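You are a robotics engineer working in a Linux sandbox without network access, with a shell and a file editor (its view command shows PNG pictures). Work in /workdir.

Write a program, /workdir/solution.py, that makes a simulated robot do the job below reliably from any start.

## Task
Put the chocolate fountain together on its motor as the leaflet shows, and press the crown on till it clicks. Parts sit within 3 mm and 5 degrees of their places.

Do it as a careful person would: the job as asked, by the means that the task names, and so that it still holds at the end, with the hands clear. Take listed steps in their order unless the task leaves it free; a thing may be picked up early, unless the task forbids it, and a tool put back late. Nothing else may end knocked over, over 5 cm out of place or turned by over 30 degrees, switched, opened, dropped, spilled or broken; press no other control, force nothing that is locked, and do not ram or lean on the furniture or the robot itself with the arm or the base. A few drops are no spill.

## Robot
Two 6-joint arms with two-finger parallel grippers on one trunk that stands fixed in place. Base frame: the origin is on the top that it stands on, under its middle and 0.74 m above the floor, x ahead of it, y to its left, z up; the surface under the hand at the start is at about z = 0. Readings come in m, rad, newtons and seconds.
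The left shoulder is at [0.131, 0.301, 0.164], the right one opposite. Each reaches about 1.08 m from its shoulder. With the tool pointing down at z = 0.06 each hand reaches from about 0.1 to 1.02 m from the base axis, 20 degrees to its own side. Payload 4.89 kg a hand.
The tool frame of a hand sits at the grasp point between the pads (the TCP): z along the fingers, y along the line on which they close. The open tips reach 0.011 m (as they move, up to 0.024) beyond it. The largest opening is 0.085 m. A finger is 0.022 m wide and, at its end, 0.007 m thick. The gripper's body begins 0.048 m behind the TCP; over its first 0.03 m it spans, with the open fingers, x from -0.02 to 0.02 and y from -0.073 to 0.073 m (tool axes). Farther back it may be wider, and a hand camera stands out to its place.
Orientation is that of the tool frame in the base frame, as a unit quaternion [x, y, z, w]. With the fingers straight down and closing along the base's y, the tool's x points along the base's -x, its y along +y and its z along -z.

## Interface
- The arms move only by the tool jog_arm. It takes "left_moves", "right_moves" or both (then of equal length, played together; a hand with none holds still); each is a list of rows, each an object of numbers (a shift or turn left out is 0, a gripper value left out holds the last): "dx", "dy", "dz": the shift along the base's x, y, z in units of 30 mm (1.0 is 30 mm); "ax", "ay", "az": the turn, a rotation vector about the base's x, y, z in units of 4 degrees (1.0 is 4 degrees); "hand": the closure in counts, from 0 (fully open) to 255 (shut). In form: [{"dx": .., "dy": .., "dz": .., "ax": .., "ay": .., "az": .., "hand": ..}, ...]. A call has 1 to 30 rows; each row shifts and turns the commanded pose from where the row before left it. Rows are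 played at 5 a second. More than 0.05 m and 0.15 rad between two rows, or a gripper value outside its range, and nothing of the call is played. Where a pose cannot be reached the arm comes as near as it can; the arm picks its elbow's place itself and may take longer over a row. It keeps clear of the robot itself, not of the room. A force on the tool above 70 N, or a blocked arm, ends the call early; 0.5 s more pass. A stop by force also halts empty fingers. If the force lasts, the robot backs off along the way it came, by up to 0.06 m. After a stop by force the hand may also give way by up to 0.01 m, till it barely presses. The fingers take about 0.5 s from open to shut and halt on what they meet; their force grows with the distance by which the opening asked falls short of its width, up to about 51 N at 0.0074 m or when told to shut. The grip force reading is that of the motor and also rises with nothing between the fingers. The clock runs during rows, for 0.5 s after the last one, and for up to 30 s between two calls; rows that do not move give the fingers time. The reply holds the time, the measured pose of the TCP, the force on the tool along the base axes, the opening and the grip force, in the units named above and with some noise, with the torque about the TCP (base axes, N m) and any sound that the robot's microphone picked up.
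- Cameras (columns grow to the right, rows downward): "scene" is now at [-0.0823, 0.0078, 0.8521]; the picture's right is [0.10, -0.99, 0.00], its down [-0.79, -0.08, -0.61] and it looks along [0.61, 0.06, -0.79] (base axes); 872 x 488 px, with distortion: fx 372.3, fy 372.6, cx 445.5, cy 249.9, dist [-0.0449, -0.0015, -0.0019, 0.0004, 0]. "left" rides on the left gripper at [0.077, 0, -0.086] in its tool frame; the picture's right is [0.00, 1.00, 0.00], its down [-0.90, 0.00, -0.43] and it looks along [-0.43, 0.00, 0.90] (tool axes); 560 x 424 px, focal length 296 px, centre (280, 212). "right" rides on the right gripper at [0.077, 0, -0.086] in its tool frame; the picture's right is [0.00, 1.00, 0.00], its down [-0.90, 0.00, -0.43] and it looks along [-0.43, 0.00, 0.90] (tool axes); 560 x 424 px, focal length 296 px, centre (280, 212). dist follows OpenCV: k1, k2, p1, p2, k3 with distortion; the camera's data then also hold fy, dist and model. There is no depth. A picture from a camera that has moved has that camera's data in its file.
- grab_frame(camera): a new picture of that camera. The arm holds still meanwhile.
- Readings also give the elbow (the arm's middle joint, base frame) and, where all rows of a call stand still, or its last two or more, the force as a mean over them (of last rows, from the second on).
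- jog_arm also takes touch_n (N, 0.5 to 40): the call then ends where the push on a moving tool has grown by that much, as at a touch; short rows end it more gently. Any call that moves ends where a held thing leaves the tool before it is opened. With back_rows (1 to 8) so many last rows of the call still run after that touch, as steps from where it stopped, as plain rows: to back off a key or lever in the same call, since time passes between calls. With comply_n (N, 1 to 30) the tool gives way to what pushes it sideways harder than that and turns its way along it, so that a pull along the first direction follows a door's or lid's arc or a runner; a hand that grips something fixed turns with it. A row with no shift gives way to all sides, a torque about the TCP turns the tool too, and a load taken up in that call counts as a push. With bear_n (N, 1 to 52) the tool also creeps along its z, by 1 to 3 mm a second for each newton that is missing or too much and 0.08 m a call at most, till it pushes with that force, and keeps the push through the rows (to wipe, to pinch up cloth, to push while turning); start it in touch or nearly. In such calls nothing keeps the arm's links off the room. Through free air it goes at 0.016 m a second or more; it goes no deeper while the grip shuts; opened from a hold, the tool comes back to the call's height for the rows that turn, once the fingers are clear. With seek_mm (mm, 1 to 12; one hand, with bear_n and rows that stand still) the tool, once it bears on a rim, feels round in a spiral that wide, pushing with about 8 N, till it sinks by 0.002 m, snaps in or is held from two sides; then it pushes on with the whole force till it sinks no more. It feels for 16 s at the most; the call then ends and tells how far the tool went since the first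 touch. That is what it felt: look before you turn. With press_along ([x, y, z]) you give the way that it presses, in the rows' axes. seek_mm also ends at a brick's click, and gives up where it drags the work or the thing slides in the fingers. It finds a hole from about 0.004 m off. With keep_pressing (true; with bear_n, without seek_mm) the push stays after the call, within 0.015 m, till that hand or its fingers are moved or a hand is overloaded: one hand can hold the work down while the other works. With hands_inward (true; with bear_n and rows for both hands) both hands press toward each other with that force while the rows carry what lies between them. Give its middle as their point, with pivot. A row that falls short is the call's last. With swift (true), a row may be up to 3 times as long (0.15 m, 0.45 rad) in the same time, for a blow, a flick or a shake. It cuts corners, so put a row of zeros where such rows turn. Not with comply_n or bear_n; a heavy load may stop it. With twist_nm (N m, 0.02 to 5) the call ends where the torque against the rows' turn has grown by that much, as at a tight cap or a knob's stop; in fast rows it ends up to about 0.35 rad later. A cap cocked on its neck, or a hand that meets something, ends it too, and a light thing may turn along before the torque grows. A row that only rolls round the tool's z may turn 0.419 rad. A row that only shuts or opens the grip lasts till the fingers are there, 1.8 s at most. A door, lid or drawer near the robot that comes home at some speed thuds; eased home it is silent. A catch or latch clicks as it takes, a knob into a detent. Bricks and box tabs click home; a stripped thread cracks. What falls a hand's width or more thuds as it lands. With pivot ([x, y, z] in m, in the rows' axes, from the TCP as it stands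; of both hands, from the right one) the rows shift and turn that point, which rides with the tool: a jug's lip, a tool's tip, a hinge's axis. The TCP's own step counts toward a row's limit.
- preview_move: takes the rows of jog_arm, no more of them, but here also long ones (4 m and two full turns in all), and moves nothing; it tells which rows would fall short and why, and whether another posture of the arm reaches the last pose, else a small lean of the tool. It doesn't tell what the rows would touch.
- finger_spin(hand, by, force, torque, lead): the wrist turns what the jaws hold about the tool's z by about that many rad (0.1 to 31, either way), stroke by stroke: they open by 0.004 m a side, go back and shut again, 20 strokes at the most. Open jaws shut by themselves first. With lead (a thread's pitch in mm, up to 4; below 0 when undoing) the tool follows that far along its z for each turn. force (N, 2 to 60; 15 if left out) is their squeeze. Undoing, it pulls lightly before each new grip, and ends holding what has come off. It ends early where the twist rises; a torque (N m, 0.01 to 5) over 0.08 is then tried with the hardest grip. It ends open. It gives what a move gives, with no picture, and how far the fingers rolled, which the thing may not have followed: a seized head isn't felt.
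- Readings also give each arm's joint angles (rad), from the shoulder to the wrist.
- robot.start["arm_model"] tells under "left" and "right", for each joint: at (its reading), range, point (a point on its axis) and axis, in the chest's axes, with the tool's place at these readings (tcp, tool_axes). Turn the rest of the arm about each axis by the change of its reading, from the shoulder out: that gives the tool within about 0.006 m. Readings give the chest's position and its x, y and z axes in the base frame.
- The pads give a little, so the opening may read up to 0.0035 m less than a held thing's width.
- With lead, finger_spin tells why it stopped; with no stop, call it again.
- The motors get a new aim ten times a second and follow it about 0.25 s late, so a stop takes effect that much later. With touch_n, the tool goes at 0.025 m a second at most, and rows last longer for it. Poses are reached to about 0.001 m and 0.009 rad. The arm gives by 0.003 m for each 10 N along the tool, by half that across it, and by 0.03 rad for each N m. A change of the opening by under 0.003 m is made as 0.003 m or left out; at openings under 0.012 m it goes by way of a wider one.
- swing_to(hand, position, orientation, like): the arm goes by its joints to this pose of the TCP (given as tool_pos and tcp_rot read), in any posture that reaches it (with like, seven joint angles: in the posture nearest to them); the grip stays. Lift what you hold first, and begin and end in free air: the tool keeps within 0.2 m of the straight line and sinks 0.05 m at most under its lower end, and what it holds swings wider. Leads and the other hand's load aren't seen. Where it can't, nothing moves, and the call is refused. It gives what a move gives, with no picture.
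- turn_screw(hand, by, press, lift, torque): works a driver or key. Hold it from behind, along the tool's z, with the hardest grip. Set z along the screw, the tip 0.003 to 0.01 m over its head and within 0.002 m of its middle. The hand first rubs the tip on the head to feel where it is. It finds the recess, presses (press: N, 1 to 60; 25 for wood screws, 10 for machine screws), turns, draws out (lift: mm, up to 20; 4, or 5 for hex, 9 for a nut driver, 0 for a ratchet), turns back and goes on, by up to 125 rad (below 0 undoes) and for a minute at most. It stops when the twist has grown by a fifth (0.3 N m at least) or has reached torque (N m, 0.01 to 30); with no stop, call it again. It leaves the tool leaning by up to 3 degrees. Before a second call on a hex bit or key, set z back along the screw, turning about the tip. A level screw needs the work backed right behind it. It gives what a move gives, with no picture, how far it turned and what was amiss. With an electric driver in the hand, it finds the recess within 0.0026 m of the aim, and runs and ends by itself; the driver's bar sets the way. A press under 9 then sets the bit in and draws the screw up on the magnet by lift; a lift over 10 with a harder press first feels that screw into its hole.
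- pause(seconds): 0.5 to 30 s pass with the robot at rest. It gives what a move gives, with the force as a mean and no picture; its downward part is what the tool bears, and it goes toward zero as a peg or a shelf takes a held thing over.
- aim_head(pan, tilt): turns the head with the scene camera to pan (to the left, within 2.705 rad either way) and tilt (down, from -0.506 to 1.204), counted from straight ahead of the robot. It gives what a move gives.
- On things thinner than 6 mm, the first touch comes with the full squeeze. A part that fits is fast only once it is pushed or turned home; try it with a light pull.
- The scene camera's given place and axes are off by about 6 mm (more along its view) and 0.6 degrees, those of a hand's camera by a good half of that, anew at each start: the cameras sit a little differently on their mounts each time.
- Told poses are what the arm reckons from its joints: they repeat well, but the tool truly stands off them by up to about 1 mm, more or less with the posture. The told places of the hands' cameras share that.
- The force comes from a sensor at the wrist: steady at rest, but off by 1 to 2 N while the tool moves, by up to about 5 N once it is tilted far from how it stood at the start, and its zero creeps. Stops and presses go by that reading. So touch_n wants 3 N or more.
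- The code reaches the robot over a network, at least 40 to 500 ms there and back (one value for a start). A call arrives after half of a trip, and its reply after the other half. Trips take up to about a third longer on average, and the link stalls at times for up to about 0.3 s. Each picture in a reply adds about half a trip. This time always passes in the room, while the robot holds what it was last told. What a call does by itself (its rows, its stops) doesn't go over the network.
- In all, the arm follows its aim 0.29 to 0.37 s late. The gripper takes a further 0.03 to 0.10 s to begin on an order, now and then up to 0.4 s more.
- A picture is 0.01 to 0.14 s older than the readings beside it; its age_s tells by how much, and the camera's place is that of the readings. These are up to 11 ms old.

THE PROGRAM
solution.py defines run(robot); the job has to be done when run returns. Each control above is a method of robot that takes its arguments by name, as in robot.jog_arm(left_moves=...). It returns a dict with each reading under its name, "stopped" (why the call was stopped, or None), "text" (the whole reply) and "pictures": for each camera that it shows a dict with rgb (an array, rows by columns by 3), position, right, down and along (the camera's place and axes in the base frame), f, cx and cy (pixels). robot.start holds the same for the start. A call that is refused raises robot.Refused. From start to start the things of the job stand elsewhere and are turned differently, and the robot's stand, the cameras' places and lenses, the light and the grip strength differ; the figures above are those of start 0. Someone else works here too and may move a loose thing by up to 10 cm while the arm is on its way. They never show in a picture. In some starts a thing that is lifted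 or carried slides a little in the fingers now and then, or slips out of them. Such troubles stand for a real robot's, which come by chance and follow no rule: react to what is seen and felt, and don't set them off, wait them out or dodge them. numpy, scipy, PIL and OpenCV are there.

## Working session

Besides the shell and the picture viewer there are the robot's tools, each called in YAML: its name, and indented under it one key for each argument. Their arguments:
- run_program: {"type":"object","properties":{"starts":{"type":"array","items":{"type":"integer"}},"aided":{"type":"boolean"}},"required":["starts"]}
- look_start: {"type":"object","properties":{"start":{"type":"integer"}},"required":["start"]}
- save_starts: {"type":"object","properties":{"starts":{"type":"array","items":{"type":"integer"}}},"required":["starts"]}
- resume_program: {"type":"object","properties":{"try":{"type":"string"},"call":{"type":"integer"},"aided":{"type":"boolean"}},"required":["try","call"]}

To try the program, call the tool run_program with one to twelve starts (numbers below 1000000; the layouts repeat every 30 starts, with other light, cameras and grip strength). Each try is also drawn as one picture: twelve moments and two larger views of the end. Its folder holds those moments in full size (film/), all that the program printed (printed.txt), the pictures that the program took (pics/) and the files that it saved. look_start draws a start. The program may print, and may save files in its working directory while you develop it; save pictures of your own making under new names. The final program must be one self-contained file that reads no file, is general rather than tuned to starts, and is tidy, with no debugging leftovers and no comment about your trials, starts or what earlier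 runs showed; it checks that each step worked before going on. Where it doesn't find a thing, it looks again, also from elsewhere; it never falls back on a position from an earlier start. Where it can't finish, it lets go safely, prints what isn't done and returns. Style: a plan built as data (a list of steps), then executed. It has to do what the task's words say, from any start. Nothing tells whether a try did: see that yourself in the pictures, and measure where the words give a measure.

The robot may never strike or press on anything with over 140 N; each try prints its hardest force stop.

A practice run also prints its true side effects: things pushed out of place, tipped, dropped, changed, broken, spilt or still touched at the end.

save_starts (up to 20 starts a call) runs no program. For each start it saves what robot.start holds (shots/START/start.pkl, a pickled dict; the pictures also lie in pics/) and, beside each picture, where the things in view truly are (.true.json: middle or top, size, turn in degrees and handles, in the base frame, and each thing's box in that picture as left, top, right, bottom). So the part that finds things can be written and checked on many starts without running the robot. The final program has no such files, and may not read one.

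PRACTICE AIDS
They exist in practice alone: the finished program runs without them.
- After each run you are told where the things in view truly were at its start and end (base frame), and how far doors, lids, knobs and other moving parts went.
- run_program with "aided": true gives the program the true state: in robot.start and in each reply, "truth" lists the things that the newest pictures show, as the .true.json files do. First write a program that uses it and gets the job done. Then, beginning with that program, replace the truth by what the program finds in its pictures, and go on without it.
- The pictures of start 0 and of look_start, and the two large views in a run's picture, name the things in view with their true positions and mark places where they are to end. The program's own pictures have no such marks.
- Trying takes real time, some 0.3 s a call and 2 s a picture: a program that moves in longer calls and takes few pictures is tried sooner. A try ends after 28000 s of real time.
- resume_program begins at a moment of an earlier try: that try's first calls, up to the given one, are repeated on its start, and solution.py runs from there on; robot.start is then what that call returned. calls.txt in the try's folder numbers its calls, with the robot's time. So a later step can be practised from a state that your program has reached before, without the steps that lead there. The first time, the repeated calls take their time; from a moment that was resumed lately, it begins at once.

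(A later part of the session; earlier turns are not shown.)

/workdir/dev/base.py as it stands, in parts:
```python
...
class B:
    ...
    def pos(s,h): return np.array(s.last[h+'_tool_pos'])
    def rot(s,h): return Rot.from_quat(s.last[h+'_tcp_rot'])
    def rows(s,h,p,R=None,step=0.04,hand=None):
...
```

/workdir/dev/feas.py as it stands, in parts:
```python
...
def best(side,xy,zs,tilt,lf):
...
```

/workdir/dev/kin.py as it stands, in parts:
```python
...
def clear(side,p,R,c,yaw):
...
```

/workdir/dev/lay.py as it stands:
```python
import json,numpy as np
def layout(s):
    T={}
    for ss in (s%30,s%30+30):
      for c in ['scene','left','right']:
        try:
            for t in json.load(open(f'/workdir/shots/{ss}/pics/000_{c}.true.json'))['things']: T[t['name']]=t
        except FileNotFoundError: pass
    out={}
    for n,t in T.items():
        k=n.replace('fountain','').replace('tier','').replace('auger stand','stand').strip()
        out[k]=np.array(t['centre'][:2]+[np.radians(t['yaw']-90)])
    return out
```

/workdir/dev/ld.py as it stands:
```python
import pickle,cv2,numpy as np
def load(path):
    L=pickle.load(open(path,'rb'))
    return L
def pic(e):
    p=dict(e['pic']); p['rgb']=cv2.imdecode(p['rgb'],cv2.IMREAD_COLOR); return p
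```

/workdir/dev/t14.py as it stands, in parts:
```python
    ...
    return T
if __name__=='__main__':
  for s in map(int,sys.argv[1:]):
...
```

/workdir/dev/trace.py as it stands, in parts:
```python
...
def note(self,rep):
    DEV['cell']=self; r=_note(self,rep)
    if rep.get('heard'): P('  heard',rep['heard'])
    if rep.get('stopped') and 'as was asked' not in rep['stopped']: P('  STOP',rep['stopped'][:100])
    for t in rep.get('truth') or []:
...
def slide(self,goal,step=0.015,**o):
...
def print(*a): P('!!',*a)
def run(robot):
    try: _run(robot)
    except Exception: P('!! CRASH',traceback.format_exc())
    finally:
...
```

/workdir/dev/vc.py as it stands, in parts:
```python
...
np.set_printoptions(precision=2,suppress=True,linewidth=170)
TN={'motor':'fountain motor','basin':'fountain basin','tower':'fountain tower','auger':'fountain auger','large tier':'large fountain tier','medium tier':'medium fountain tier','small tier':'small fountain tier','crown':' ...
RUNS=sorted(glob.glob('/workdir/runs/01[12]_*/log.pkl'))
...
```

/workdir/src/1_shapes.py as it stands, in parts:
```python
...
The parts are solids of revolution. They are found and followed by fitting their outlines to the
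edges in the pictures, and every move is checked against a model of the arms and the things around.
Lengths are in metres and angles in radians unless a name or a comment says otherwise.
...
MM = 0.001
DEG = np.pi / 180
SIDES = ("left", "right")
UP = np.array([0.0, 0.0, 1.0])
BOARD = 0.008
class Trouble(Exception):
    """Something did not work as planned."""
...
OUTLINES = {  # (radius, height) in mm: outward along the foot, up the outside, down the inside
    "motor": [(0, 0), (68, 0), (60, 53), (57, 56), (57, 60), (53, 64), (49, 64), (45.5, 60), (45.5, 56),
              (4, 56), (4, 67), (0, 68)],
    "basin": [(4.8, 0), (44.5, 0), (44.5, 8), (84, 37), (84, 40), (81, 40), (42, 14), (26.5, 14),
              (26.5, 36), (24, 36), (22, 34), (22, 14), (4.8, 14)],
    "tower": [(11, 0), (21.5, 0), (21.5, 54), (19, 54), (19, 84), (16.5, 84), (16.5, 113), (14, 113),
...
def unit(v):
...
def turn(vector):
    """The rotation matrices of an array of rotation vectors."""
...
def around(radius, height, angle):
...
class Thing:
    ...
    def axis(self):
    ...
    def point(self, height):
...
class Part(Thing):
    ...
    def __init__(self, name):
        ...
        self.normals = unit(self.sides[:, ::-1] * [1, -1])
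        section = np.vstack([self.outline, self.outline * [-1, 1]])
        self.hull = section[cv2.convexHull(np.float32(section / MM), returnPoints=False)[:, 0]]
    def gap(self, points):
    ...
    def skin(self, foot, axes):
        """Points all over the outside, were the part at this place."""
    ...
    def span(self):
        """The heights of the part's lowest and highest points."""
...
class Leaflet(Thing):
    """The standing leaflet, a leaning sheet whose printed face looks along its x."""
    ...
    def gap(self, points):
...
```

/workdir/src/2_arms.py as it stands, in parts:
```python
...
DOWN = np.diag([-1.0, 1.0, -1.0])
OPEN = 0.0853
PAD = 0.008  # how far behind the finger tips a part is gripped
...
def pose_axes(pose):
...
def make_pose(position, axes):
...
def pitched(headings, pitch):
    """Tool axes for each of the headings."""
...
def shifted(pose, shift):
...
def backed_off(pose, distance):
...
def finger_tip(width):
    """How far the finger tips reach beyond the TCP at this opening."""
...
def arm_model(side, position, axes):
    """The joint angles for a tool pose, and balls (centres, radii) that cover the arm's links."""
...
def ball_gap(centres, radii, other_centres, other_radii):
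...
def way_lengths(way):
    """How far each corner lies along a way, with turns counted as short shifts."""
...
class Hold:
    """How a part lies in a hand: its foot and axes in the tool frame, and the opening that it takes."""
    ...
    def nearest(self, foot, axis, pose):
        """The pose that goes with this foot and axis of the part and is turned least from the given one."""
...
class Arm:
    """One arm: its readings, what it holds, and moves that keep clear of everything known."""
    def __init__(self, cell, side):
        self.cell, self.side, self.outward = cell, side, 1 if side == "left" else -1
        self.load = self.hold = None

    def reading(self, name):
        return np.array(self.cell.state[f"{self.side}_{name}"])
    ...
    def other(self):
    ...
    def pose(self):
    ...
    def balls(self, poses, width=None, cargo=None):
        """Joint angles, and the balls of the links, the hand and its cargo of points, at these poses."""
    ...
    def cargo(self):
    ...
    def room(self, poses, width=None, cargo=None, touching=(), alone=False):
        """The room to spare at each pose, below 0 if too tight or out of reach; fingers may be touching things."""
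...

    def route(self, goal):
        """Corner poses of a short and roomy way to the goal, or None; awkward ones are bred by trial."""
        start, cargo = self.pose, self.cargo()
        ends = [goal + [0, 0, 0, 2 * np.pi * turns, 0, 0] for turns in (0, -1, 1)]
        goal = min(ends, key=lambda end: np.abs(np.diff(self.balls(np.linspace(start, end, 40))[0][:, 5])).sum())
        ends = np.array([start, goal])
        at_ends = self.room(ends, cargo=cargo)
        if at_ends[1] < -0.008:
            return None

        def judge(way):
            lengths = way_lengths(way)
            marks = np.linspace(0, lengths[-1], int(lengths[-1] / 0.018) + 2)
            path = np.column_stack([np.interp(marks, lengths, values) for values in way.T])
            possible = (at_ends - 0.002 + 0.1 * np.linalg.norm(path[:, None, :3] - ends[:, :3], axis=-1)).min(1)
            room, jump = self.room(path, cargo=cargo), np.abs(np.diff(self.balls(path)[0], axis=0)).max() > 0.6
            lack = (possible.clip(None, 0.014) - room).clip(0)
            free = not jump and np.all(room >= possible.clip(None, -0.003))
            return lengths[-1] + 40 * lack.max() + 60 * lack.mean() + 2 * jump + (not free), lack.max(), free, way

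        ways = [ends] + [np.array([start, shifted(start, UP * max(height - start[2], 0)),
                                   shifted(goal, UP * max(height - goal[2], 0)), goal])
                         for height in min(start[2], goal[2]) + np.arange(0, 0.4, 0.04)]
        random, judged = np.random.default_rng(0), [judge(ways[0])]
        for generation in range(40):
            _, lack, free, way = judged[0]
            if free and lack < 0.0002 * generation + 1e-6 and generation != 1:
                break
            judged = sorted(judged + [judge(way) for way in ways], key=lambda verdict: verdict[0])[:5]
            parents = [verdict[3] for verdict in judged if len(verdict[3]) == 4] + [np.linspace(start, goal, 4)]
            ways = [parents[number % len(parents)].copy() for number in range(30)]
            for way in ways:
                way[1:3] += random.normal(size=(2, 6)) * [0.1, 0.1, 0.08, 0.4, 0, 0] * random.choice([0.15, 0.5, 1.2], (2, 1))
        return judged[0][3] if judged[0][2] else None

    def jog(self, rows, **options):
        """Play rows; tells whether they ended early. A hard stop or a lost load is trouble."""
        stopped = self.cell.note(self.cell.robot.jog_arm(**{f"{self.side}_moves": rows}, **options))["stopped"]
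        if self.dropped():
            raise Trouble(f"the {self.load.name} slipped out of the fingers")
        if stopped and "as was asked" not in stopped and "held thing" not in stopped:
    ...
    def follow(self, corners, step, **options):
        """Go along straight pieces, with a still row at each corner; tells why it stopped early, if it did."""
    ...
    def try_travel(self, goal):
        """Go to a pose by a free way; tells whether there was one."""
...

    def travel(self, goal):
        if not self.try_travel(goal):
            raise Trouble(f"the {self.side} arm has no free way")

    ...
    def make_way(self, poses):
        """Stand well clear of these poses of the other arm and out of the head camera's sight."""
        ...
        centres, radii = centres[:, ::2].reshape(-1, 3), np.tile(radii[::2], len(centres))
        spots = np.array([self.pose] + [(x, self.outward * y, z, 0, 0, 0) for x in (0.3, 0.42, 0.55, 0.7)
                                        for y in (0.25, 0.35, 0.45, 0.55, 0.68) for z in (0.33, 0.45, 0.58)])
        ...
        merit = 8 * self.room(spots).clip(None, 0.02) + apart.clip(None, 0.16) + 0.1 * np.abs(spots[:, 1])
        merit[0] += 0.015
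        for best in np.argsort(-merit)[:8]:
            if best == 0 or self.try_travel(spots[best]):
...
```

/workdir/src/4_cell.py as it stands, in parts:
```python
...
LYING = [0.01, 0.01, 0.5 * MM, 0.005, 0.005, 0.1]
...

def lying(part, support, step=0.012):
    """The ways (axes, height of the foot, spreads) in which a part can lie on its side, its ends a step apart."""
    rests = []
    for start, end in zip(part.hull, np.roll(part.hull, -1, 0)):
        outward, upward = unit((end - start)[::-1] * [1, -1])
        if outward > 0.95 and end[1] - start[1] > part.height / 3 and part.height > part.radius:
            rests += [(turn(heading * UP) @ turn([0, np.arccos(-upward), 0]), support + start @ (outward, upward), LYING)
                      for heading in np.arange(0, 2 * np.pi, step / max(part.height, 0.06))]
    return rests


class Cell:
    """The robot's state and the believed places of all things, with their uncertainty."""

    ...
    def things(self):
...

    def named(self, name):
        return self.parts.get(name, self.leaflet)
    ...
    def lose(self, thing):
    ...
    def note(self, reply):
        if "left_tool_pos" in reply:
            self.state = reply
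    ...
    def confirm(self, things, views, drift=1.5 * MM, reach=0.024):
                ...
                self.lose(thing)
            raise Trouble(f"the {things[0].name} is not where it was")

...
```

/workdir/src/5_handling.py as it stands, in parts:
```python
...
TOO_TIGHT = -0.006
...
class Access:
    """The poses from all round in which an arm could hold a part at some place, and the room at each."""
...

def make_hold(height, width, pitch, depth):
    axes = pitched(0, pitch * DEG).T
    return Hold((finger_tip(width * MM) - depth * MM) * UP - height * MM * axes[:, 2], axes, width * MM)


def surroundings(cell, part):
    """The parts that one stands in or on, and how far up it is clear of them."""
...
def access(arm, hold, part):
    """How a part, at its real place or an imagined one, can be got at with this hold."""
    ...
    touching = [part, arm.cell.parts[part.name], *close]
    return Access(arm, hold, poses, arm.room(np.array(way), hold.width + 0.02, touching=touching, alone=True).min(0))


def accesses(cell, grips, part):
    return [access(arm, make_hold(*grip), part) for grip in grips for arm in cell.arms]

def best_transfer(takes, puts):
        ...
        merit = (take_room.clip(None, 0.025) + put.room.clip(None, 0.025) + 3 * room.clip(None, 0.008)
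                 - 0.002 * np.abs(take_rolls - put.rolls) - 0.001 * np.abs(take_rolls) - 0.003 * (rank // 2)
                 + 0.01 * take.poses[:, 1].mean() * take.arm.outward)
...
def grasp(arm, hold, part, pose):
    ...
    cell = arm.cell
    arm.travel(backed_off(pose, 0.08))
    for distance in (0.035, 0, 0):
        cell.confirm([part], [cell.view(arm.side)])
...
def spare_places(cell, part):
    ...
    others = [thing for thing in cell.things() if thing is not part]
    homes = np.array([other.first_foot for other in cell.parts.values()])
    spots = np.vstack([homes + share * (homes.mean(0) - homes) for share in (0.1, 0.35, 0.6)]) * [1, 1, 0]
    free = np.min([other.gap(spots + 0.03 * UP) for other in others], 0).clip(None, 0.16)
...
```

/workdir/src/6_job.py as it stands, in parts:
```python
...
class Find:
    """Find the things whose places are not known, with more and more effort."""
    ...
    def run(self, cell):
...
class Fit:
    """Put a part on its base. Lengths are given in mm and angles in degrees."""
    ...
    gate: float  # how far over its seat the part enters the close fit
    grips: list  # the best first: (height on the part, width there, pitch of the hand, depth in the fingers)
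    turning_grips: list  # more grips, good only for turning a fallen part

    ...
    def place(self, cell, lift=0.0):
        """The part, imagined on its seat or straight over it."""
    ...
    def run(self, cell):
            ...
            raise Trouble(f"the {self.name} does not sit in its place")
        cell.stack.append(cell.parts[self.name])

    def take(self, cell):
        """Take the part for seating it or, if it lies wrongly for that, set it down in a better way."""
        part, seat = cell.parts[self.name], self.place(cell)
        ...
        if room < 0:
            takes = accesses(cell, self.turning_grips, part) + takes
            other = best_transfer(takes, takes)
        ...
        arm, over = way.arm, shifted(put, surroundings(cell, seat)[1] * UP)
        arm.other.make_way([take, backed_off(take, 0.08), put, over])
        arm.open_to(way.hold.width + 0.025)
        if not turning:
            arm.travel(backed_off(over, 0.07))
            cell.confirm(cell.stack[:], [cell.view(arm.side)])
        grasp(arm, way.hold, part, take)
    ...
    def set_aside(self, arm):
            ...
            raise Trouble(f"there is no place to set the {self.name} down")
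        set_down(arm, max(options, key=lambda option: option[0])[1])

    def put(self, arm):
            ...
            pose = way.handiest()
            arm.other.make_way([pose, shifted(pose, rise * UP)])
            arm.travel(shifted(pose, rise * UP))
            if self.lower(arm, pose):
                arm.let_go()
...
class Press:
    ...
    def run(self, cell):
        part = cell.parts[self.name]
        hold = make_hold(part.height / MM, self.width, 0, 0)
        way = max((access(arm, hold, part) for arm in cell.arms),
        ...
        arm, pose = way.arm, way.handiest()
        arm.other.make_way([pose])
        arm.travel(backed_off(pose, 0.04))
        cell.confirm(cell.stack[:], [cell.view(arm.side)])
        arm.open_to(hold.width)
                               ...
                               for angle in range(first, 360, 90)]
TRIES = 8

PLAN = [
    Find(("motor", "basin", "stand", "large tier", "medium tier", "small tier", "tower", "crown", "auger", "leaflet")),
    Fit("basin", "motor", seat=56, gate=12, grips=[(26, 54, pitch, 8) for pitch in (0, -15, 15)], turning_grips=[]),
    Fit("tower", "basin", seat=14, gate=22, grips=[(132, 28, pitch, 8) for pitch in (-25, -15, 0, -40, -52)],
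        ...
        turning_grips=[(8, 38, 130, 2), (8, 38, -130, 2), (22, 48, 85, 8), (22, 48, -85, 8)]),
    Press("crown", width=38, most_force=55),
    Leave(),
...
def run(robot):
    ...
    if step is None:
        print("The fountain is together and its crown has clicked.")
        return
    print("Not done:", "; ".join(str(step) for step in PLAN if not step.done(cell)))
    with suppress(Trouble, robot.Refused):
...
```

```bash
cd /workdir/dev; cat > ksim.py <<'E'
"""kinematic stand-in for the robot: tests the planning only.  ksim.py pdrop first last"""
from vc import *
import vc,traceback,builtins
from lay import layout
G=vc.__dict__
KEY={'large tier':'large','medium tier':'medium','small tier':'small','auger':'stand'}
LEAF={26:(0.272,-0.338,47),27:(0.178,-0.064,-4)}
class Robot:
    class Refused(Exception): pass
    def __init__(s,seed,pdrop):
        s.rng=np.random.default_rng(seed); s.pdrop=pdrop; n=seed%30; s.log=[]
        st=pickle.load(open(f'/workdir/shots/{n}/start.pkl','rb')); s.start={k:v for k,v in st.items() if k!='pictures'}; s.s=dict(s.start); s.t=0
        l=layout(n); s.true={}; s.cell=None; s.want=None; s.drop_in=None; s.minroom=(9,''); s.expo=[]
        for name in OUTLINES:
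            p=(Auger if name=='auger' else Part)(name); p.foot=np.append(l[KEY.get(name,name)][:2],BOARD+(.004 if name=='auger' else 0)); s.true[name]=p
        lf=Leaflet('leaflet'); v=l['leaflet'] if 'leaflet' in l else np.array(LEAF[n])*[1,1,DEG]; lf.foot=np.append(v[:2],0); lf.axes=turn(UP*v[2]); s.true['leaflet']=lf
        s.board=l['grey prep board']
    def on_board(s,p,margin=.02):
        q=(p[:2]-s.board[:2])@turn(UP*s.board[2])[:2,:2]; return abs(q[0])<.18-margin and abs(q[1])<.48-margin
    def free(s,p,gap=.004): return all(o.gap(p.skin(p.foot,p.axes)).min()>gap for o in s.true.values() if o is not p and not (o.name=='auger' and p.name=='stand'))
    def scatter(s,name,at,reach,poses):
        p=s.true[name]; old=p.foot,p.axes
        for k in range(400):
            axes,h=poses[s.rng.integers(len(poses))]; r=reach*(1+k/100)*np.sqrt(s.rng.random())
            m=at*[1,1,0]+around(r,0,s.rng.random()*7); p.axes=axes; p.foot=m+h*UP-p.height/2*axes[:,2]*[1,1,0]
            if s.on_board(m) and s.free(p): s.log.append(f'{name} to {m[:2]} axis {axes[:,2]}'); return
        p.foot,p.axes=old
    def reply(s,stopped=None,heard=None): s.s['time_s']=s.t; return dict(s.s,stopped=stopped,heard=heard)
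    def aim_head(s,**k): return s.reply()
    def jog_arm(s,left_moves=None,right_moves=None,touch_n=None):
        side='left' if left_moves else 'right'; rows=left_moves or right_moves; arm=s.cell.arms[SIDES.index(side)]; s.t+=.8
        assert 0<len(rows)<=30
        pos=np.array(s.s[side+'_tool_pos']); R=Rotation.from_quat(s.s[side+'_tcp_rot']).as_matrix(); stopped=heard=None; path=[]
        for r in rows:
            d=np.array([r.get(k,0) for k in('dx','dy','dz')])*.03; a=np.array([r.get(k,0) for k in('ax','ay','az')])*4*DEG
            assert np.linalg.norm(d)<=.05 and np.linalg.norm(a)<=.15,(d,a)
            pos=pos+d; R=turn(a)@R; s.t+=.2; path.append(make_pose(pos,R))
            if 'hand' in r:
                s.s[side+'_gripper_width']=s.want if r['hand']==255 else OPEN-r['hand']*.0003353
                if r['hand']==255: s.drop_in=s.rng.integers(3,22) if s.rng.random()<s.pdrop else None
            if r.get('dz')==-.04: heard='snap'
            if arm.load and s.s[side+'_gripper_width']>0:
                p=s.true[arm.load.name]; p.foot,p.axes=pos+R@arm.hold.foot,R@arm.hold.axes
                if not touch_n and s.on_board(p.point(p.height/2),-1): s.expo.append((p.name,p.span()[0],s.on_board(p.point(p.height/2),.05)))
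                if s.drop_in is not None and not touch_n:
                    s.drop_in-=1
                    if s.drop_in==0:
                        s.drop_in=None; s.s[side+'_gripper_width']=0.; stopped='the held thing left the tool'
                        up=[(np.eye(3),BOARD)]; lie=[(a,h) for a,h,_ in lying(p,BOARD)]; u=s.rng.random()
                        poses=lie if p.name=='auger' or (lie and u<.5) else [(DOWN,BOARD+p.height)] if p.name=='crown' and u<.8 else up
                        s.scatter(p.name,p.point(p.height/2),.06,poses); break
        s.s[side+'_tool_pos']=pos; s.s[side+'_tcp_rot']=Rotation.from_matrix(R).as_quat()
        j=arm_model(side,pos,R)[0]; s.s[side+'_joint angles']=j
        if touch_n and s.tag.startswith('press'): stopped='as was asked'
        return s.reply(stopped,heard)
_init=Cell.__init__
def init(self,robot): _init(self,robot); robot.cell=self
Cell.__init__=init
Cell.view=lambda self,cam: object()
def confirm(self,things,views,**k):
    for t in things:
        if t is not self.leaflet and np.linalg.norm(t.foot-self.robot.true[t.name].foot)>.02:
            for t in things: self.lose(t)
            raise Trouble(f'the {things[0].name} is not where it was')
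Cell.confirm=confirm; Cell.confirm_load=lambda *a: True
def seek(self,cell,thing,views,effort):
    t=cell.robot.true[thing.name]; thing.foot,thing.axes=t.foot,t.axes
    if thing.first_foot is None: thing.first_foot=t.foot
    return True
Find.seek=seek; Find.seek_together=lambda *a: None
_grasp=grasp
def grasp_(arm,hold,part,pose):
    r=arm.cell.robot; r.want=hold.width-.001; r.log.append(f'grasp {arm.side} {part.name} {pose[3:]/DEG}')
    if r.rng.random()<r.pdrop*.3 and part.name!='auger' and part.axis[2]>.99: r.scatter(part.name,part.foot,.1,[(np.eye(3),BOARD)])
    return _grasp(arm,hold,part,pose)
G['grasp']=grasp_
_sd=set_down
def sd(arm,place):
    r=arm.cell.robot; name=arm.load.name; r.log.append(f'set_down {place.foot} {place.axis}'); _sd(arm,place); r.true[name].foot,r.true[name].axes=place.foot,place.axes
G['set_down']=sd
def lower(self,arm,pose):
    arm.slide(arm.hold.nearest(self.place(arm.cell).foot,UP,pose),touch_n=4); return True
Fit.lower=lower
for cls in (Find,Fit,Press,Leave):
    def wrap(f):
        def g(self,cell): cell.robot.tag=str(self); cell.robot.log.append('== '+str(self)); return f(self,cell)
        return g
    cls.run=wrap(cls.run)
def go(seed,pdrop):
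    r=Robot(seed,pdrop); G['print']=lambda *a: r.log.append('!! '+' '.join(map(str,a)))
    try: run(r)
    except Exception: r.log.append('!! CRASH '+traceback.format_exc())
    return r
if __name__=='__main__':
    pd=float(sys.argv[1]); seeds=range(int(sys.argv[2]),int(sys.argv[-1])+1); bad=0; ex=[]
    for seed in seeds:
        t=time.process_time(); r=go(seed,pd); ok=any('is together' in l for l in r.log); bad+=not ok; ex+=r.expo
        odd=[l for l in r.log if l.startswith('!!') and not any(k in l for k in('is together','slipped','not where','Not done'))]
        if len(seeds)==1: builtins.print('\n'.join(r.log))
        elif odd or not ok: builtins.print(seed,'ok' if ok else 'FAIL',f'{r.t:.0f}s cpu {time.process_time()-t:.0f}',len(odd),sorted(set(l.split(': ')[-1][-160:] for l in odd)),flush=True)
    builtins.print('failed',bad,'of',len(seeds),{n:(round(np.mean([h for m,h,b in ex if m==n]),3),round(np.mean([not b for m,h,b in ex if m==n]),2)) for n in dict.fromkeys(m for m,h,b in ex)})
E
export OMP_NUM_THREADS=1 OPENBLAS_NUM_THREADS=1; time (python ksim.py 0 0 14 > /tmp/o1 2>&1 & python ksim.py 0 15 29 > /tmp/o2 2>&1; wait); cat /tmp/o1 /tmp/o2
```

```text
failed 0 of 15 {'basin': (np.float64(0.099), np.float64(0.0)), 'tower': (np.float64(0.122), np.float64(0.17)), 'auger': (np.float64(0.17), np.float64(0.0)), 'large tier': (np.float64(0.213), np.float64(0.01)), 'medium tier': (np.float64(0.199), np.float64(0.09)), 'small tier': (np.float64(0.205), np.float64(0.2)), 'crown': (np.float64(0.187), np.float64(0.08))}
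Traceback (most recent call last):
  File "/workdir/dev/ksim.py", line 97, in <module>
    t=time.process_time(); r=go(seed,pd); ok=any('is together' in l for l in r.log); bad+=not ok; ex+=r.expo
                             ~~^^^^^^^^^
  File "/workdir/dev/ksim.py", line 90, in go
    r=Robot(seed,pdrop); G['print']=lambda *a: r.log.append('!! '+' '.join(map(str,a)))
  File "/workdir/dev/ksim.py", line 15, in __init__
    p=(Auger if name=='auger' else Part)(name); p.foot=np.append(l[KEY.get(name,name)][:2],BOARD+(.004 if name=='auger' else 0)); s.true[name]=p
                                                                 ~^^^^^^^^^^^^^^^^^^^^
KeyError: 'stand'
real	1m7.267s
user	1m18.050s
sys	0m1.529s
```

```bash
cd /workdir/dev; python - <<'E'
from lay import *
for n in range(30):
    l=layout(n); m=[k for k in ('motor','basin','tower','stand','large','medium','small','crown','leaflet','grey prep board','auger') if k not in l]
    if m: print(n,m,l.get('auger'),l['grey prep board'])
E
python - <<'E'
s=open('/workdir/dev/lay.py').read()
s=s.replace("    return out","""    if 'stand' not in out:
        b=out['grey prep board']; c,n=np.cos(b[2]),np.sin(b[2]); out['stand']=out.get('auger',b+[.085*c+.36*n,.085*n-.36*c,0])
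    return out""")
open('/workdir/dev/lay.py','w').write(s)
E
export OMP_NUM_THREADS=1 OPENBLAS_NUM_THREADS=1; time (python ksim.py 0 15 22 > /tmp/o1 2>&1 & python ksim.py 0 23 29 > /tmp/o2 2>&1; wait); cat /tmp/o1 /tmp/o2
```

```text
18 ['stand'] [ 0.625 -0.31   0.   ] [0.54 0.05 0.  ]
26 ['leaflet'] [ 0.694      -0.171       0.78539816] [0.38       0.024      0.78539816]
27 ['leaflet'] [ 0.614 -0.367  0.   ] [ 0.529 -0.008  0.   ]
19 FAIL 168s cpu 4 8 ['the left arm has no free way']
failed 1 of 8 {'basin': (np.float64(0.117), np.float64(0.0)), 'tower': (np.float64(0.119), np.float64(0.09)), 'auger': (np.float64(0.169), np.float64(0.0)), 'large tier': (np.float64(0.211), np.float64(0.15)), 'medium tier': (np.float64(0.197), np.float64(0.09)), 'small tier': (np.float64(0.21), np.float64(0.15)), 'crown': (np.float64(0.185), np.float64(0.04))}
failed 0 of 7 {'basin': (np.float64(0.097), np.float64(0.0)), 'tower': (np.float64(0.126), np.float64(0.13)), 'auger': (np.float64(0.175), np.float64(0.0)), 'large tier': (np.float64(0.219), np.float64(0.0)), 'medium tier': (np.float64(0.199), np.float64(0.0)), 'small tier': (np.float64(0.204), np.float64(0.19)), 'crown': (np.float64(0.189), np.float64(0.0))}
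real	1m8.138s
user	1m35.294s
sys	0m1.560s
```

```bash
cd /workdir/dev; cat > t16.py <<'E'
from ksim import *
_route=Arm.route; n=[0]
def route(self,goal):
    w=_route(self,goal)
    if w is None and n[0]<int(sys.argv[3]):
        n[0]+=1; f=sys._getframe(2); print('NO WAY',self.side,f.f_code.co_name,f.f_back.f_code.co_name,'from',self.pose,'to',goal,'other',self.other.pose,'room',self.room(np.array([self.pose,goal]),cargo=self.cargo()),'alone',self.room(np.array([self.pose,goal]),cargo=self.cargo(),alone=True))
        _,cs,rs=self.balls(goal,cargo=self.cargo())
        print({t.name:(round((t.gap(cs)-rs).min(),3),int((t.gap(cs)-rs).argmin())) for t in self.cell.things() if (t.gap(cs)-rs).min()<.02})
    return w
Arm.route=route
r=go(int(sys.argv[1]),float(sys.argv[2])); print('\n'.join(l for l in r.log if not l.startswith('=='))[:2500])
E
python t16.py 19 0 2 | head -20
```

```text
NO WAY left travel take from [0.62 0.06 0.23 0.7  0.   1.05] to [ 0.52 -0.05  0.35 -2.09  0.    1.05] other [ 0.3  -0.25  0.58  0.    0.    0.  ] room [ 0.04 -0.02] alone [0.04 0.03]
{}
NO WAY left travel take from [0.66 0.1  0.3  0.7  0.   1.05] to [ 0.52 -0.05  0.35 -2.09  0.    1.05] other [ 0.3  -0.25  0.58  0.    0.    0.  ] room [ 0.02 -0.02] alone [0.02 0.03]
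{}
grasp left basin [-50.   0.   0.]
grasp left tower [-40.  -0. -25.]
grasp left auger [-50.   0. -30.]
grasp left large tier [100.   0.  60.]
grasp left medium tier [50.  0. 60.]
!! Trouble in the step 'put the small tier on the tower': the left arm has no free way
!! Trouble in the step 'put the small tier on the tower': the left arm has no free way
!! Trouble in the step 'put the small tier on the tower': the left arm has no free way
!! Trouble in the step 'put the small tier on the tower': the left arm has no free way
!! Trouble in the step 'put the small tier on the tower': the left arm has no free way
!! Trouble in the step 'put the small tier on the tower': the left arm has no free way
!! Trouble in the step 'put the small tier on the tower': the left arm has no free way
!! Trouble in the step 'put the small tier on the tower': the left arm has no free way
!! Not done: put the small tier on the tower; put the crown on the tower; press the crown on till it clicks; look the fountain over and take the hands clear
```

```bash
cd /workdir; python - <<'E'
p='src/2_arms.py'; s=open(p).read()
a=s.index("    def route(self, goal):"); b=s.index("    def jog(self, rows")
s=s[:a]+'''    def route(self, goal):
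        """Corner poses of a short and roomy way to the goal, or None; the ways are bred by trial.

        A load is kept low while it is far out on the table, where a fall could take it over the edge.
        """
        start, cargo = self.pose, self.cargo()
        ends = [goal + [0, 0, 0, 2 * np.pi * turns, 0, 0] for turns in (0, -1, 1)]
        goal = min(ends, key=lambda end: np.abs(np.diff(self.balls(np.linspace(start, end, 40))[0][:, 5])).sum())
        ends = np.array([start, goal])
        at_ends = self.room(ends, cargo=cargo)
        if at_ends[1] < -0.008:
            return None

        def judge(way):
            lengths = way_lengths(way)
            marks = np.linspace(0, lengths[-1], int(lengths[-1] / 0.018) + 2)
            path = np.column_stack([np.interp(marks, lengths, values) for values in way.T])
            possible = (at_ends - 0.002 + 0.1 * np.linalg.norm(path[:, None, :3] - ends[:, :3], axis=-1)).min(1)
            room, jump = self.room(path, cargo=cargo), np.abs(np.diff(self.balls(path)[0], axis=0)).max() > 0.6
            lack = (possible.clip(None, 0.014) - room).clip(0)
            free = not jump and np.all(room >= possible.clip(None, -0.003))
            outward = np.linalg.norm(path[:, :2] - self.cell.homes().mean(0)[:2], axis=1)
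            risk = 100 * np.mean((path[:, 2] - ends[:, 2].min()).clip(0) * outward) if self.load else 0
            cost = lengths[-1] * (1 + risk) / (1 + risk / 4) + 60 * lack.max() + 90 * lack.mean() + 4 * jump + 3 * (not free)
            return cost, lack.max(), free, way

        ways = [np.array([start, shifted(start, UP * max(height - start[2], 0)),
                          shifted(goal, UP * max(height - goal[2], 0)), goal])
                for height in min(start[2], goal[2]) + np.arange(0, 0.4, 0.04)]
        for middle in np.linspace(start, goal, 8)[1:-1]:
            ways.append(np.array([start, *(shifted(middle, UP * (end[2] - middle[2])) for end in ends), goal]))
        random, judged = np.random.default_rng(0), [judge(ends)]
        for generation in range(40):
            _, lack, free, way = judged[0]
            if free and lack < 0.0002 * generation + 1e-6 and generation != 1 and (generation > 6 or not self.load):
                break
            judged = sorted(judged + [judge(way) for way in ways], key=lambda verdict: verdict[0])[:5]
            parents = [verdict[3] for verdict in judged if len(verdict[3]) == 4] + [np.linspace(start, goal, 4)]
            ways = [parents[number % len(parents)].copy() for number in range(30)]
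            for way in ways:
                way[1:3] += random.normal(size=(2, 6)) * [0.1, 0.1, 0.08, 0.4, 0, 0] * random.choice([0.15, 0.5, 1.2], (2, 1))
        return judged[0][3] if judged[0][2] else None

'''+s[b:]
s=s.replace("cost = lengths[-1] * (1 + risk) / (1 + risk / 4) + 60","cost = lengths[-1] * (1 + risk) + 60")
s=s.replace('''    def travel(self, goal):
        if not self.try_travel(goal):
            raise''','''    def travel(self, goal, *onward):
        """Go to a pose, with the other arm clear of it and of the poses that will follow."""
        self.other.make_way([goal, *onward])
        if not self.try_travel(goal):
            self.snags.append(goal)
            raise''')
s=s.replace("        self.load = self.hold = None\n","        self.load = self.hold = None\n        self.snags = []  # poses that did not work out in the present step\n")
a=s.index("        spots = np.array([self.pose] + [(x"); b=s.index("        merit[0] += 0.015")
s=s[:a]+'''        spots = np.array([self.pose] + [(x, self.outward * y, z, 0, 0, 0) for x in (0.25, 0.4, 0.55, 0.7, 0.85)
                                        for y in (0.2, 0.28, 0.4, 0.55, 0.68) for z in (0.33, 0.45, 0.6, 0.75)])
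        apart = ball_gap(*self.balls(spots)[1:], centres, radii)
        merit = (8 * self.room(spots).clip(None, 0.02) + 4 * apart.clip(None, 0.06) + apart.clip(None, 0.16)
                 + 0.1 * np.abs(spots[:, 1]) - 0.02 * np.linalg.norm(spots[:, :3] - self.position, axis=1))
'''+s[b:]
s=s.replace("        merit[0] += 0.015\n","        merit[0] += 0.02\n")
open(p,'w').write(s)

p='src/4_cell.py'; s=open(p).read()
s=s.replace('''    def named(self, name):''','''    def homes(self):
        """Where on the board the parts stood when they were first seen."""
        return np.array([part.first_foot for part in self.parts.values() if part.first_foot is not None] or [0.5 * np.eye(3)[0]])

    def named(self, name):''')
open(p,'w').write(s)

p='src/5_handling.py'; s=open(p).read()
s=s.replace('''    return Access(arm, hold, poses, arm.room(np.array(way), hold.width + 0.02, touching=touching, alone=True).min(0))
''','''    room = arm.room(np.array(way), hold.width + 0.02, touching=touching, alone=True)
    for snag in arm.snags:
        apart = np.linalg.norm(np.array(way)[..., :3] - snag[:3], axis=-1)
        apart += 0.07 * np.linalg.norm(pose_axes(poses) - pose_axes(snag), axis=(1, 2))
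        room = np.minimum(room, 0.15 * apart - 0.005)
    return Access(arm, hold, poses, room.min(0))
''')
s=s.replace("    arm.travel(backed_off(pose, 0.08))\n    for distance","    arm.travel(backed_off(pose, 0.08), pose)\n    for distance")
s=s.replace("    homes = np.array([other.first_foot for other in cell.parts.values()])\n","    homes = cell.homes()\n")
s=s.replace('''    arm.other.make_way([pose])
    arm.travel(shifted(pose, surroundings(cell, place)[1] * UP))
''','''    arm.travel(shifted(pose, surroundings(cell, place)[1] * UP), pose)
''')
open(p,'w').write(s)

p='src/6_job.py'; s=open(p).read()
s=s.replace('''        arm.other.make_way([take, backed_off(take, 0.08), put, over])
''','')
s=s.replace("            arm.travel(backed_off(over, 0.07))\n","            arm.travel(backed_off(over, 0.07), take, put)\n")
s=s.replace('''            arm.other.make_way([pose, shifted(pose, rise * UP)])
            arm.travel(shifted(pose, rise * UP))
''','''            arm.travel(shifted(pose, rise * UP), pose)
''')
s=s.replace('''        arm.other.make_way([pose])
        arm.travel(backed_off(pose, 0.04))
''','''        arm.travel(backed_off(pose, 0.04))
''')
s=s.replace("        cell.stack.append(cell.parts[self.name])\n","        cell.stack.append(cell.parts[self.name])\n        for arm in cell.arms:\n            arm.snags.clear()\n")
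open(p,'w').write(s)
E
cd dev; export OMP_NUM_THREADS=1 OPENBLAS_NUM_THREADS=1; sed -i "s/(round(np.mean(\[h for m,h,b in ex if m==n\]),3),round(np.mean(\[not b for m,h,b in ex if m==n\]),2))/'%.3f %.3f'%(np.mean([h for m,h,b in ex if m==n]),np.mean([h*(not b) for m,h,b in ex if m==n]))/" ksim.py; time (python ksim.py 0 0 14 > /tmp/o1 2>&1 & python ksim.py 0 15 29 > /tmp/o2 2>&1; wait); cat /tmp/o1 /tmp/o2
```

```text
failed 0 of 15 {'basin': '0.080 0.000', 'tower': '0.097 0.008', 'auger': '0.130 0.001', 'large tier': '0.159 0.000', 'medium tier': '0.175 0.001', 'small tier': '0.179 0.004', 'crown': '0.144 0.004'}
failed 0 of 15 {'basin': '0.085 0.000', 'tower': '0.091 0.006', 'auger': '0.129 0.003', 'large tier': '0.161 0.010', 'medium tier': '0.176 0.002', 'small tier': '0.180 0.006', 'crown': '0.141 0.003'}
real	3m53.968s
user	7m11.875s
sys	0m1.646s
```

```bash
cd /workdir/dev; cat > t17.py <<'E'
from ksim import *
_route=Arm.route
def route(self,goal):
    w=_route(self,goal)
    if self.load and w is not None: print(self.load.name,' '.join(str(np.round(np.append(p[:3]*100,p[3]/DEG)).astype(int)) for p in w))
    return w
Arm.route=route
for s in sys.argv[1:]: r=go(int(s),0); print(r.t)
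E
export OMP_NUM_THREADS=1 OPENBLAS_NUM_THREADS=1; python t17.py 8 21; (timeout 520 python ksim.py 0.35 100 114 > /tmp/o1 2>&1 & timeout 520 python ksim.py 0.35 115 129 > /tmp/o2 2>&1; wait); cat /tmp/o1 /tmp/o2
```

```text
basin [ 48 -22   8 -10] [ 53 -18  13   5] [49 -7 15 -1] [49 -2 13 10]
tower [ 69 -15  18 -30] [ 62 -12  18 -29] [ 61  -4  29 -20] [ 49  -2  27 -30]
auger [ 61 -32  24 -40] [ 63 -20  26 -34] [ 56  -7  43 -34] [ 48  -1  43 -30]
large tier [48 37  8 80] [57 21 10 78] [47  3 38  4] [50 -1 31 30]
medium tier [68 36  8 70] [58 15 12 48] [59  4 35 45] [50 -1 31 30]
small tier [43 15  8 50] [44 12 22 44] [46  2 34 25] [50 -1 31 30]
crown [ 67  10   7 -20] [64  0 13 -7] [ 59   2  32 -29] [ 49  -2  30 -40]
225.5999999999979
basin [ 48 -20   8  10] [ 48 -18   7  14] [ 47 -10  15  23] [51  3 13 30]
tower [ 53 -34  18 -10] [ 55 -15  20   9] [ 52 -13  28  12] [51  2 27 30]
auger [ 62 -31  24   0] [ 64 -14  25  15] [54 -5 43 14] [51  2 43 40]
large tier [44 48  8 90] [36 30  8 49] [56  9 36 45] [52  3 31 30]
medium tier [68 19  8 40] [64 17 13 58] [59  7 33 41] [52  3 31 30]
small tier [45 21  8 50] [49 13 31 53] [54  5 33 39] [53  3 31 30]
crown [64 42  7 10] [ 63  23   6 -22] [58 -2 31 -2] [ 51   3  30 -30]
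224.19999999999794
100 FAIL 161s cpu 10 7 ['the auger cannot be got at']
103 FAIL 115s cpu 7 7 ['the auger cannot be got at']
114 FAIL 188s cpu 17 6 ['the tower cannot be got at']
failed 3 of 15 {'basin': '0.084 0.000', 'tower': '0.087 0.005', 'auger': '0.121 0.004', 'large tier': '0.145 0.002', 'medium tier': '0.157 0.004', 'small tier': '0.160 0.014', 'crown': '0.117 0.002'}
116 ok 292s cpu 94 1 ['the left arm cannot make way']
117 FAIL 214s cpu 13 6 ['the auger cannot be got at']
120 FAIL 134s cpu 9 7 ['the tower cannot be got at']
123 FAIL 127s cpu 11 6 ['the tower cannot be got at']
125 FAIL 152s cpu 9 7 ['the auger cannot be got at']
failed 4 of 15 {'basin': '0.079 0.000', 'tower': '0.092 0.015', 'auger': '0.104 0.002', 'large tier': '0.163 0.010', 'medium tier': '0.167 0.002', 'small tier': '0.172 0.010', 'crown': '0.122 0.005'}
```

```bash
cd /workdir/dev; cat > t18.py <<'E'
from ksim import *
import collections
NAMES='bend- bend+ flex roll pan shoulder linkfloor handfloor trunk self'.split()
def staged(seed,name):
    r=Robot(seed,0); c=Cell(r)
    for n,t in r.true.items(): th=c.named(n); th.foot,th.axes,th.first_foot=t.foot,t.axes,t.foot
    for st in PLAN[1:]:
        if st.name==name: break
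        p=st.place(c); t=r.true[st.name]; t.foot,t.axes=p.foot,p.axes; th=c.parts[st.name]; th.foot,th.axes=p.foot,p.axes; c.stack.append(th)
    return r,c,st
def why(arm,poses,hold,touching):
    got=[]; m=np.min
    def spy(a,*x,**k):
        if isinstance(a,list) and x==(0,): got.append(np.array(a))
        return m(a,*x,**k)
    np.min=spy
    try: arm.room(poses,hold.width+.02,touching=touching,alone=True)
    finally: np.min=m
    g=got[-1]; names=NAMES+[t.name for t in arm.cell.things()]; i,j=np.unravel_index(g.argmin(),g.shape); return f'{names[i]}@{j}'
if __name__=='__main__':
    name,mode=sys.argv[1:3]; res=collections.Counter()
    for seed in range(int(sys.argv[3])):
        r,c,st=staged(seed,name); p=r.true[name]; u=r.rng.random()**1.5
        poses=[(a,h) for a,h,_ in lying(p,BOARD)] if mode=='lie' else [(DOWN,BOARD+p.height)] if mode=='down' else [(np.eye(3),BOARD)]
        r.scatter(name,p.foot*(1-u)+u*c.stack[0].foot,.08,poses); part=c.parts[name]; part.foot,part.axes=p.foot,p.axes
        takes=accesses(c,st.grips+st.turning_grips,part); best=max(takes,key=lambda a:a.room.max()); k=best.room.argmax()
        if best.room[k]>0: res['good']+=1; continue
        pose=best.poses[k]; close,lift=surroundings(c,part)
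        way=[backed_off(pose,d) for d in(-.003,.04,.08)]+[backed_off(shifted(pose,lift*UP),d) for d in (0,.07)]
        w=why(best.arm,np.array(way),best.hold,[part,*close]); res['tight' if best.room[k]>TOO_TIGHT else 'bad']+=1
        print(seed,f'{best.room[k]*1e3:.0f}',(st.grips+st.turning_grips)[takes.index(best)//2] if 0 else '',w,part.point(part.height/2)[:2],part.axis[:2],pose[3:]/DEG)
    print(res)
E
export OMP_NUM_THREADS=1 OPENBLAS_NUM_THREADS=1; python t18.py tower lie 60 > /tmp/o1 2>&1 & python t18.py auger lie 60 > /tmp/o2 2>&1; wait; tail -22 /tmp/o1; tail -25 /tmp/o2
```

```text
0 -22  basin@0 [0.65 0.06] [-0.97 -0.22] [14.19 19.93  0.17]
3 -23  handfloor@0 [ 0.59 -0.01] [-0.62  0.78] [128.34   0.    69.54]
4 -11  basin@3 [0.61 0.11] [-0.97  0.26] [169.68  11.38  49.43]
5 -17  motor@0 [ 0.62 -0.12] [0.8 0.6] [ 23.85 -24.82  61.8 ]
9 -25  basin@3 [ 0.55 -0.07] [-0.89 -0.44] [-156.83  -10.94   42.14]
14 -22  basin@0 [ 0.6  -0.07] [-0.34  0.94] [-71.33 -30.04   4.53]
15 -19  basin@3 [ 0.59 -0.11] [ 0.98 -0.2 ] [167.02 -30.04   4.53]
17 -10  basin@3 [ 0.58 -0.03] [0.29 0.96] [79.72 12.49 64.2 ]
21 -19  leaflet@2 [ 0.55 -0.07] [-0.99  0.1 ] [ -8.62  10.8  -39.18]
30 -19  basin@0 [0.63 0.02] [-1.   -0.06] [ 4.69 30.04  4.53]
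31 -10  basin@3 [ 0.48 -0.13] [ 0.99 -0.12] [-10.51 -10.77  37.59]
33 -14  handfloor@0 [0.57 0.1 ] [ 0.09 -0.99] [96.7  19.93  0.17]
36 -8  handfloor@0 [0.68 0.08] [ 0.25 -0.97] [105.53  30.04   4.53]
40 -15  basin@3 [ 0.6  -0.04] [-0.27  0.96] [-75.92 -30.04   4.53]
42 -8  handfloor@0 [0.6  0.03] [-0.98  0.18] [-11.75 -30.04   4.53]
44 -0  leaflet@0 [ 0.7  -0.18] [-1.   -0.06] [  3.35  -0.   -39.54]
46 -1  motor@0 [ 0.57 -0.01] [-0.03  1.  ] [98.05 12.49 64.2 ]
54 -3  leaflet@0 [ 0.63 -0.32] [-0.81 -0.58] [34.6  -9.97  0.39]
Counter({'good': 42, 'bad': 15, 'tight': 3})
23 -33  basin@0 [ 0.59 -0.12] [-0.9   0.44] [-26.31  20.     0.  ]
24 -41  leaflet@0 [ 0.56 -0.43] [ 0.02 -1.  ] [-89.02   0.     0.  ]
27 -1  tower@0 [ 0.62 -0.19] [-0.39  0.92] [113.24   0.     0.  ]
28 -11  basin@3 [0.67 0.04] [0.23 0.97] [80.99 11.1  44.5 ]
30 -5  stand@0 [ 0.68 -0.26] [-0.9   0.44] [153.69   0.    45.  ]
31 -4  basin@3 [ 0.49 -0.13] [0.96 0.28] [16.18 -0.   45.  ]
32 -43  leaflet@3 [ 0.67 -0.33] [ 0.29 -0.96] [-67.06  12.07  59.28]
33 -12  basin@0 [ 0.57 -0.19] [-0.74  0.68] [137.51   0.     0.  ]
34 -30  bend-@0 [ 0.69 -0.27] [ 0.84 -0.54] [-36.88 -20.63  23.95]
35 -30  bend-@0 [ 0.68 -0.23] [ 0.49 -0.87] [-60.71   0.    45.  ]
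36 -12  leaflet@3 [ 0.61 -0.21] [ 0.8  -0.59] [-32.3  11.1  44.5]
39 -6  basin@0 [ 0.56 -0.18] [0.16 0.99] [-99.11  -0.    -0.  ]
41 -12  handfloor@0 [ 0.52 -0.06] [-0.99 -0.11] [-176.18  -10.32   24.74]
43 -13  handfloor@0 [ 0.57 -0.15] [-0.83  0.56] [-34.4  10.   -0. ]
44 -24  leaflet@3 [ 0.66 -0.28] [ 0.43 -0.9 ] [-68.91 -11.1   44.5 ]
45 -22  leaflet@0 [ 0.7  -0.27] [-0.12 -0.99] [-97.11  10.     0.  ]
46 -2  trunk@2 [ 0.57 -0.05] [-0.69 -0.73] [-133.51    0.     45.  ]
47 -11  basin@3 [ 0.58 -0.06] [-0.97 -0.24] [-170.02  -11.1    44.5 ]
49 -18  leaflet@0 [ 0.52 -0.34] [-0.69 -0.73] [-133.51   10.     -0.  ]
52 -8  tower@0 [ 0.65 -0.11] [-0.05  1.  ] [-86.98  -0.     0.  ]
53 -26  leaflet@0 [ 0.68 -0.29] [ 0.02 -1.  ] [-89.02  10.    -0.  ]
54 -37  leaflet@0 [ 0.54 -0.45] [-0.46 -0.89] [ 62.66 -10.    -0.  ]
56 -7  tower@0 [ 0.54 -0.12] [-0.78  0.62] [-38.45  -0.    -0.  ]
57 -16  leaflet@2 [ 0.59 -0.1 ] [-0.98  0.18] [165.71 -11.1   44.5 ]
Counter({'good': 28, 'bad': 27, 'tight': 5})
```

```bash
cd /workdir; python - <<'E'
p='src/4_cell.py'; s=open(p).read()
a=s.index("def lying("); b=s.index("class Cell:")
s=s[:a]+'''def lying(part, support, step=0.012):
    """The ways (axes, height of the foot, spreads) in which a part can lie on its side, its ends a step apart."""
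    rests = []
    for start, end in zip(part.hull, np.roll(part.hull, -1, 0)):
        outward, upward = unit((end - start)[::-1] * [1, -1])
        balance = np.array([0, part.balance])
        if outward > 0.5 and (balance - start) @ (end - start) > 0 > (balance - end) @ (end - start):
            rests += [(turn(heading * UP) @ turn([0, np.arccos(-upward), 0]), support + start @ (outward, upward), LYING)
                      for heading in np.arange(0, 2 * np.pi, step / max(part.height, 0.06))]
    return rests


'''+s[b:]
open(p,'w').write(s)
p='src/1_shapes.py'; s=open(p).read()
s=s.replace('''        section = np.vstack([self.outline,''','''        radii, heights = (self.outline + np.linspace(0.05, 0.95, 10)[:, None, None] * self.sides).T
        self.balance = np.average(heights, weights=radii ** 2 * self.sides[:, 1:])  # the centre of mass's height
        section = np.vstack([self.outline,''')
open(p,'w').write(s)
p='src/5_handling.py'; s=open(p).read()
s=s.replace("- 0.003 * (rank // 2)","- 0.03 * (rank // 2) / max(len(takes), 10)")
s=s.replace('''def make_hold(height, width, pitch, depth):
    axes = pitched(0, pitch * DEG).T
    return Hold((finger_tip(width * MM) - depth * MM) * UP - height * MM * axes[:, 2], axes, width * MM)
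''','''def holds(places, pitches, depth=PAD / MM):
    """Holds at some (height, width) on a part, with the hand at some pitches and the part this deep in the fingers."""
    return [Hold((finger_tip(width * MM) - depth * MM) * UP - height * MM * axes[2], axes.T, width * MM)
            for height, width in places for axes in (pitched(0, pitch * DEG) for pitch in pitches)]
''')
s=s.replace("access(arm, make_hold(*grip), part) for grip in grips","access(arm, hold, part) for hold in grips")
open(p,'w').write(s)
p='src/6_job.py'; s=open(p).read()
s=s.replace("hold = make_hold(part.height / MM, self.width, 0, 0)","hold, = holds([(part.height / MM, self.width)], [0], depth=0)")
s=s.replace('''    grips: list  # the best first: (height on the part, width there, pitch of the hand, depth in the fingers)
    turning_grips: list  # more grips, good only for turning a fallen part''','''    grips: list  # holds for seating the part, the best first
    spare_grips: list  # holds that are good only for moving it out of an awkward place''')
s=s.replace("self.turning_grips","self.spare_grips")
a=s.index('    Fit("basin"'); b=s.index('    Press("crown"')
s=s[:a]+'''    Fit("basin", "motor", seat=56, gate=12, grips=holds([(26, 54)], (0, -15, 15)), spare_grips=[]),
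    Fit("tower", "basin", seat=14, gate=22, grips=holds([(132, 28)], (-25, -15, 0, -40, -52)),
        spare_grips=holds([(132, 28), (69, 38), (20, 43)], CROSSWISE)),
    Fit("auger", "tower", seat=0, gate=150, grips=holds([(165, 12)], (-30, -45, 30, 45)) + holds([(160, 12)], [-45], 0),
        spare_grips=holds([(160, 12), (85, 18), (28, 18)], CROSSWISE, 4)),
    Fit("large tier", "tower", seat=37, gate=30, grips=holds([(38, 48)], [60]), spare_grips=holds([(34, 48)], (0, 30, -30))),
    Fit("medium tier", "tower", seat=67, gate=30, grips=holds([(38, 43)], [60]), spare_grips=holds([(34, 43)], COLLAR)),
    Fit("small tier", "tower", seat=95, gate=37, grips=holds([(38, 38)], [60]), spare_grips=holds([(34, 38)], COLLAR)),
    Fit("crown", "tower", seat=139, gate=12, grips=holds([(22, 48)], (0, 20, -20, 45, -45, 65)),
        spare_grips=holds([(8, 38)], (130, -130, 160, -160), 2) + holds([(22, 48)], CROSSWISE)),
'''+s[b:]
s=s.replace("TRIES = 8\n","TRIES = 8\nCROSSWISE = (90, -90, 65, -65, 115, -115)  # pitches of the hand for a part that lies\nCOLLAR = (0, 30, -30, 80, -80)\n")
open(p,'w').write(s)
E
cd dev; sed -i 's/turning_grips/spare_grips/g' t18.py; export OMP_NUM_THREADS=1 OPENBLAS_NUM_THREADS=1; python - <<'E'
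from vc import *
for n in OUTLINES:
    p=(Auger if n=='auger' else Part)(n); print(n,round(p.balance*1e3),sorted({round(np.degrees(np.arccos(a[2,2]))) for a,h,_ in lying(p,0)}))
E
python t18.py tower lie 60 > /tmp/o1 2>&1 & python t18.py auger lie 60 > /tmp/o2 2>&1; wait; tail -12 /tmp/o1; tail -15 /tmp/o2; python t18.py crown lie 60 > /tmp/o1 2>&1 & python t18.py crown down 60 > /tmp/o2 2>&1; wait; tail -12 /tmp/o1; tail -15 /tmp/o2
```

```text
motor 28 [99, 113]
basin 18 []
tower 55 [95]
auger 90 [90]
large tier 13 []
medium tier 14 [129]
small tier 14 [121]
crown 14 [79]
stand 18 [90]
4 -0  motor@0 [0.55 0.11] [0.97 0.24] [13.75 -0.   54.54]
36 -7  motor@0 [0.68 0.06] [-0.19  0.98] [100.84   0.    54.54]
41 -2  crown@0 [0.58 0.07] [0.13 0.99] [-97.1    9.98  -4.56]
Counter({'good': 57, 'tight': 2, 'bad': 1})
15 -5  handfloor@0 [ 0.69 -0.16] [-0.26 -0.97] [ 74.8 -10.    0. ]
30 -5  stand@0 [ 0.68 -0.26] [-0.9   0.44] [153.69   0.    45.  ]
32 -10  stand@0 [ 0.67 -0.33] [ 0.29 -0.96] [107.15  -0.    25.  ]
35 -0  tower@0 [ 0.68 -0.23] [ 0.49 -0.87] [119.29  -0.     0.  ]
44 -15  handfloor@0 [ 0.66 -0.28] [ 0.43 -0.9 ] [117.46  10.32  24.74]
45 -5  handfloor@0 [ 0.7  -0.27] [-0.12 -0.99] [ 82.89 -10.     0.  ]
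49 -8  stand@0 [ 0.52 -0.34] [-0.69 -0.73] [46.49 -0.   25.  ]
54 -8  leaflet@0 [ 0.54 -0.45] [-0.46 -0.89] [62.66 -0.   25.  ]
55 -1  handfloor@0 [ 0.54 -0.06] [-0.78 -0.62] [ 38.4  -0.  -25. ]
Counter({'good': 51, 'tight': 5, 'bad': 4})
4 -20  basin@3 [0.64 0.1 ] [ 0.76 -0.62] [149.33  33.6   47.51]
38 -22  basin@3 [ 0.59 -0.01] [-0.41  0.89] [-62.42 -29.61  11.63]
56 -6  bend+@2 [0.33 0.12] [0.98 0.  ] [-178.73   10.49   35.9 ]
Counter({'good': 57, 'bad': 3})
Counter({'good': 60})
```

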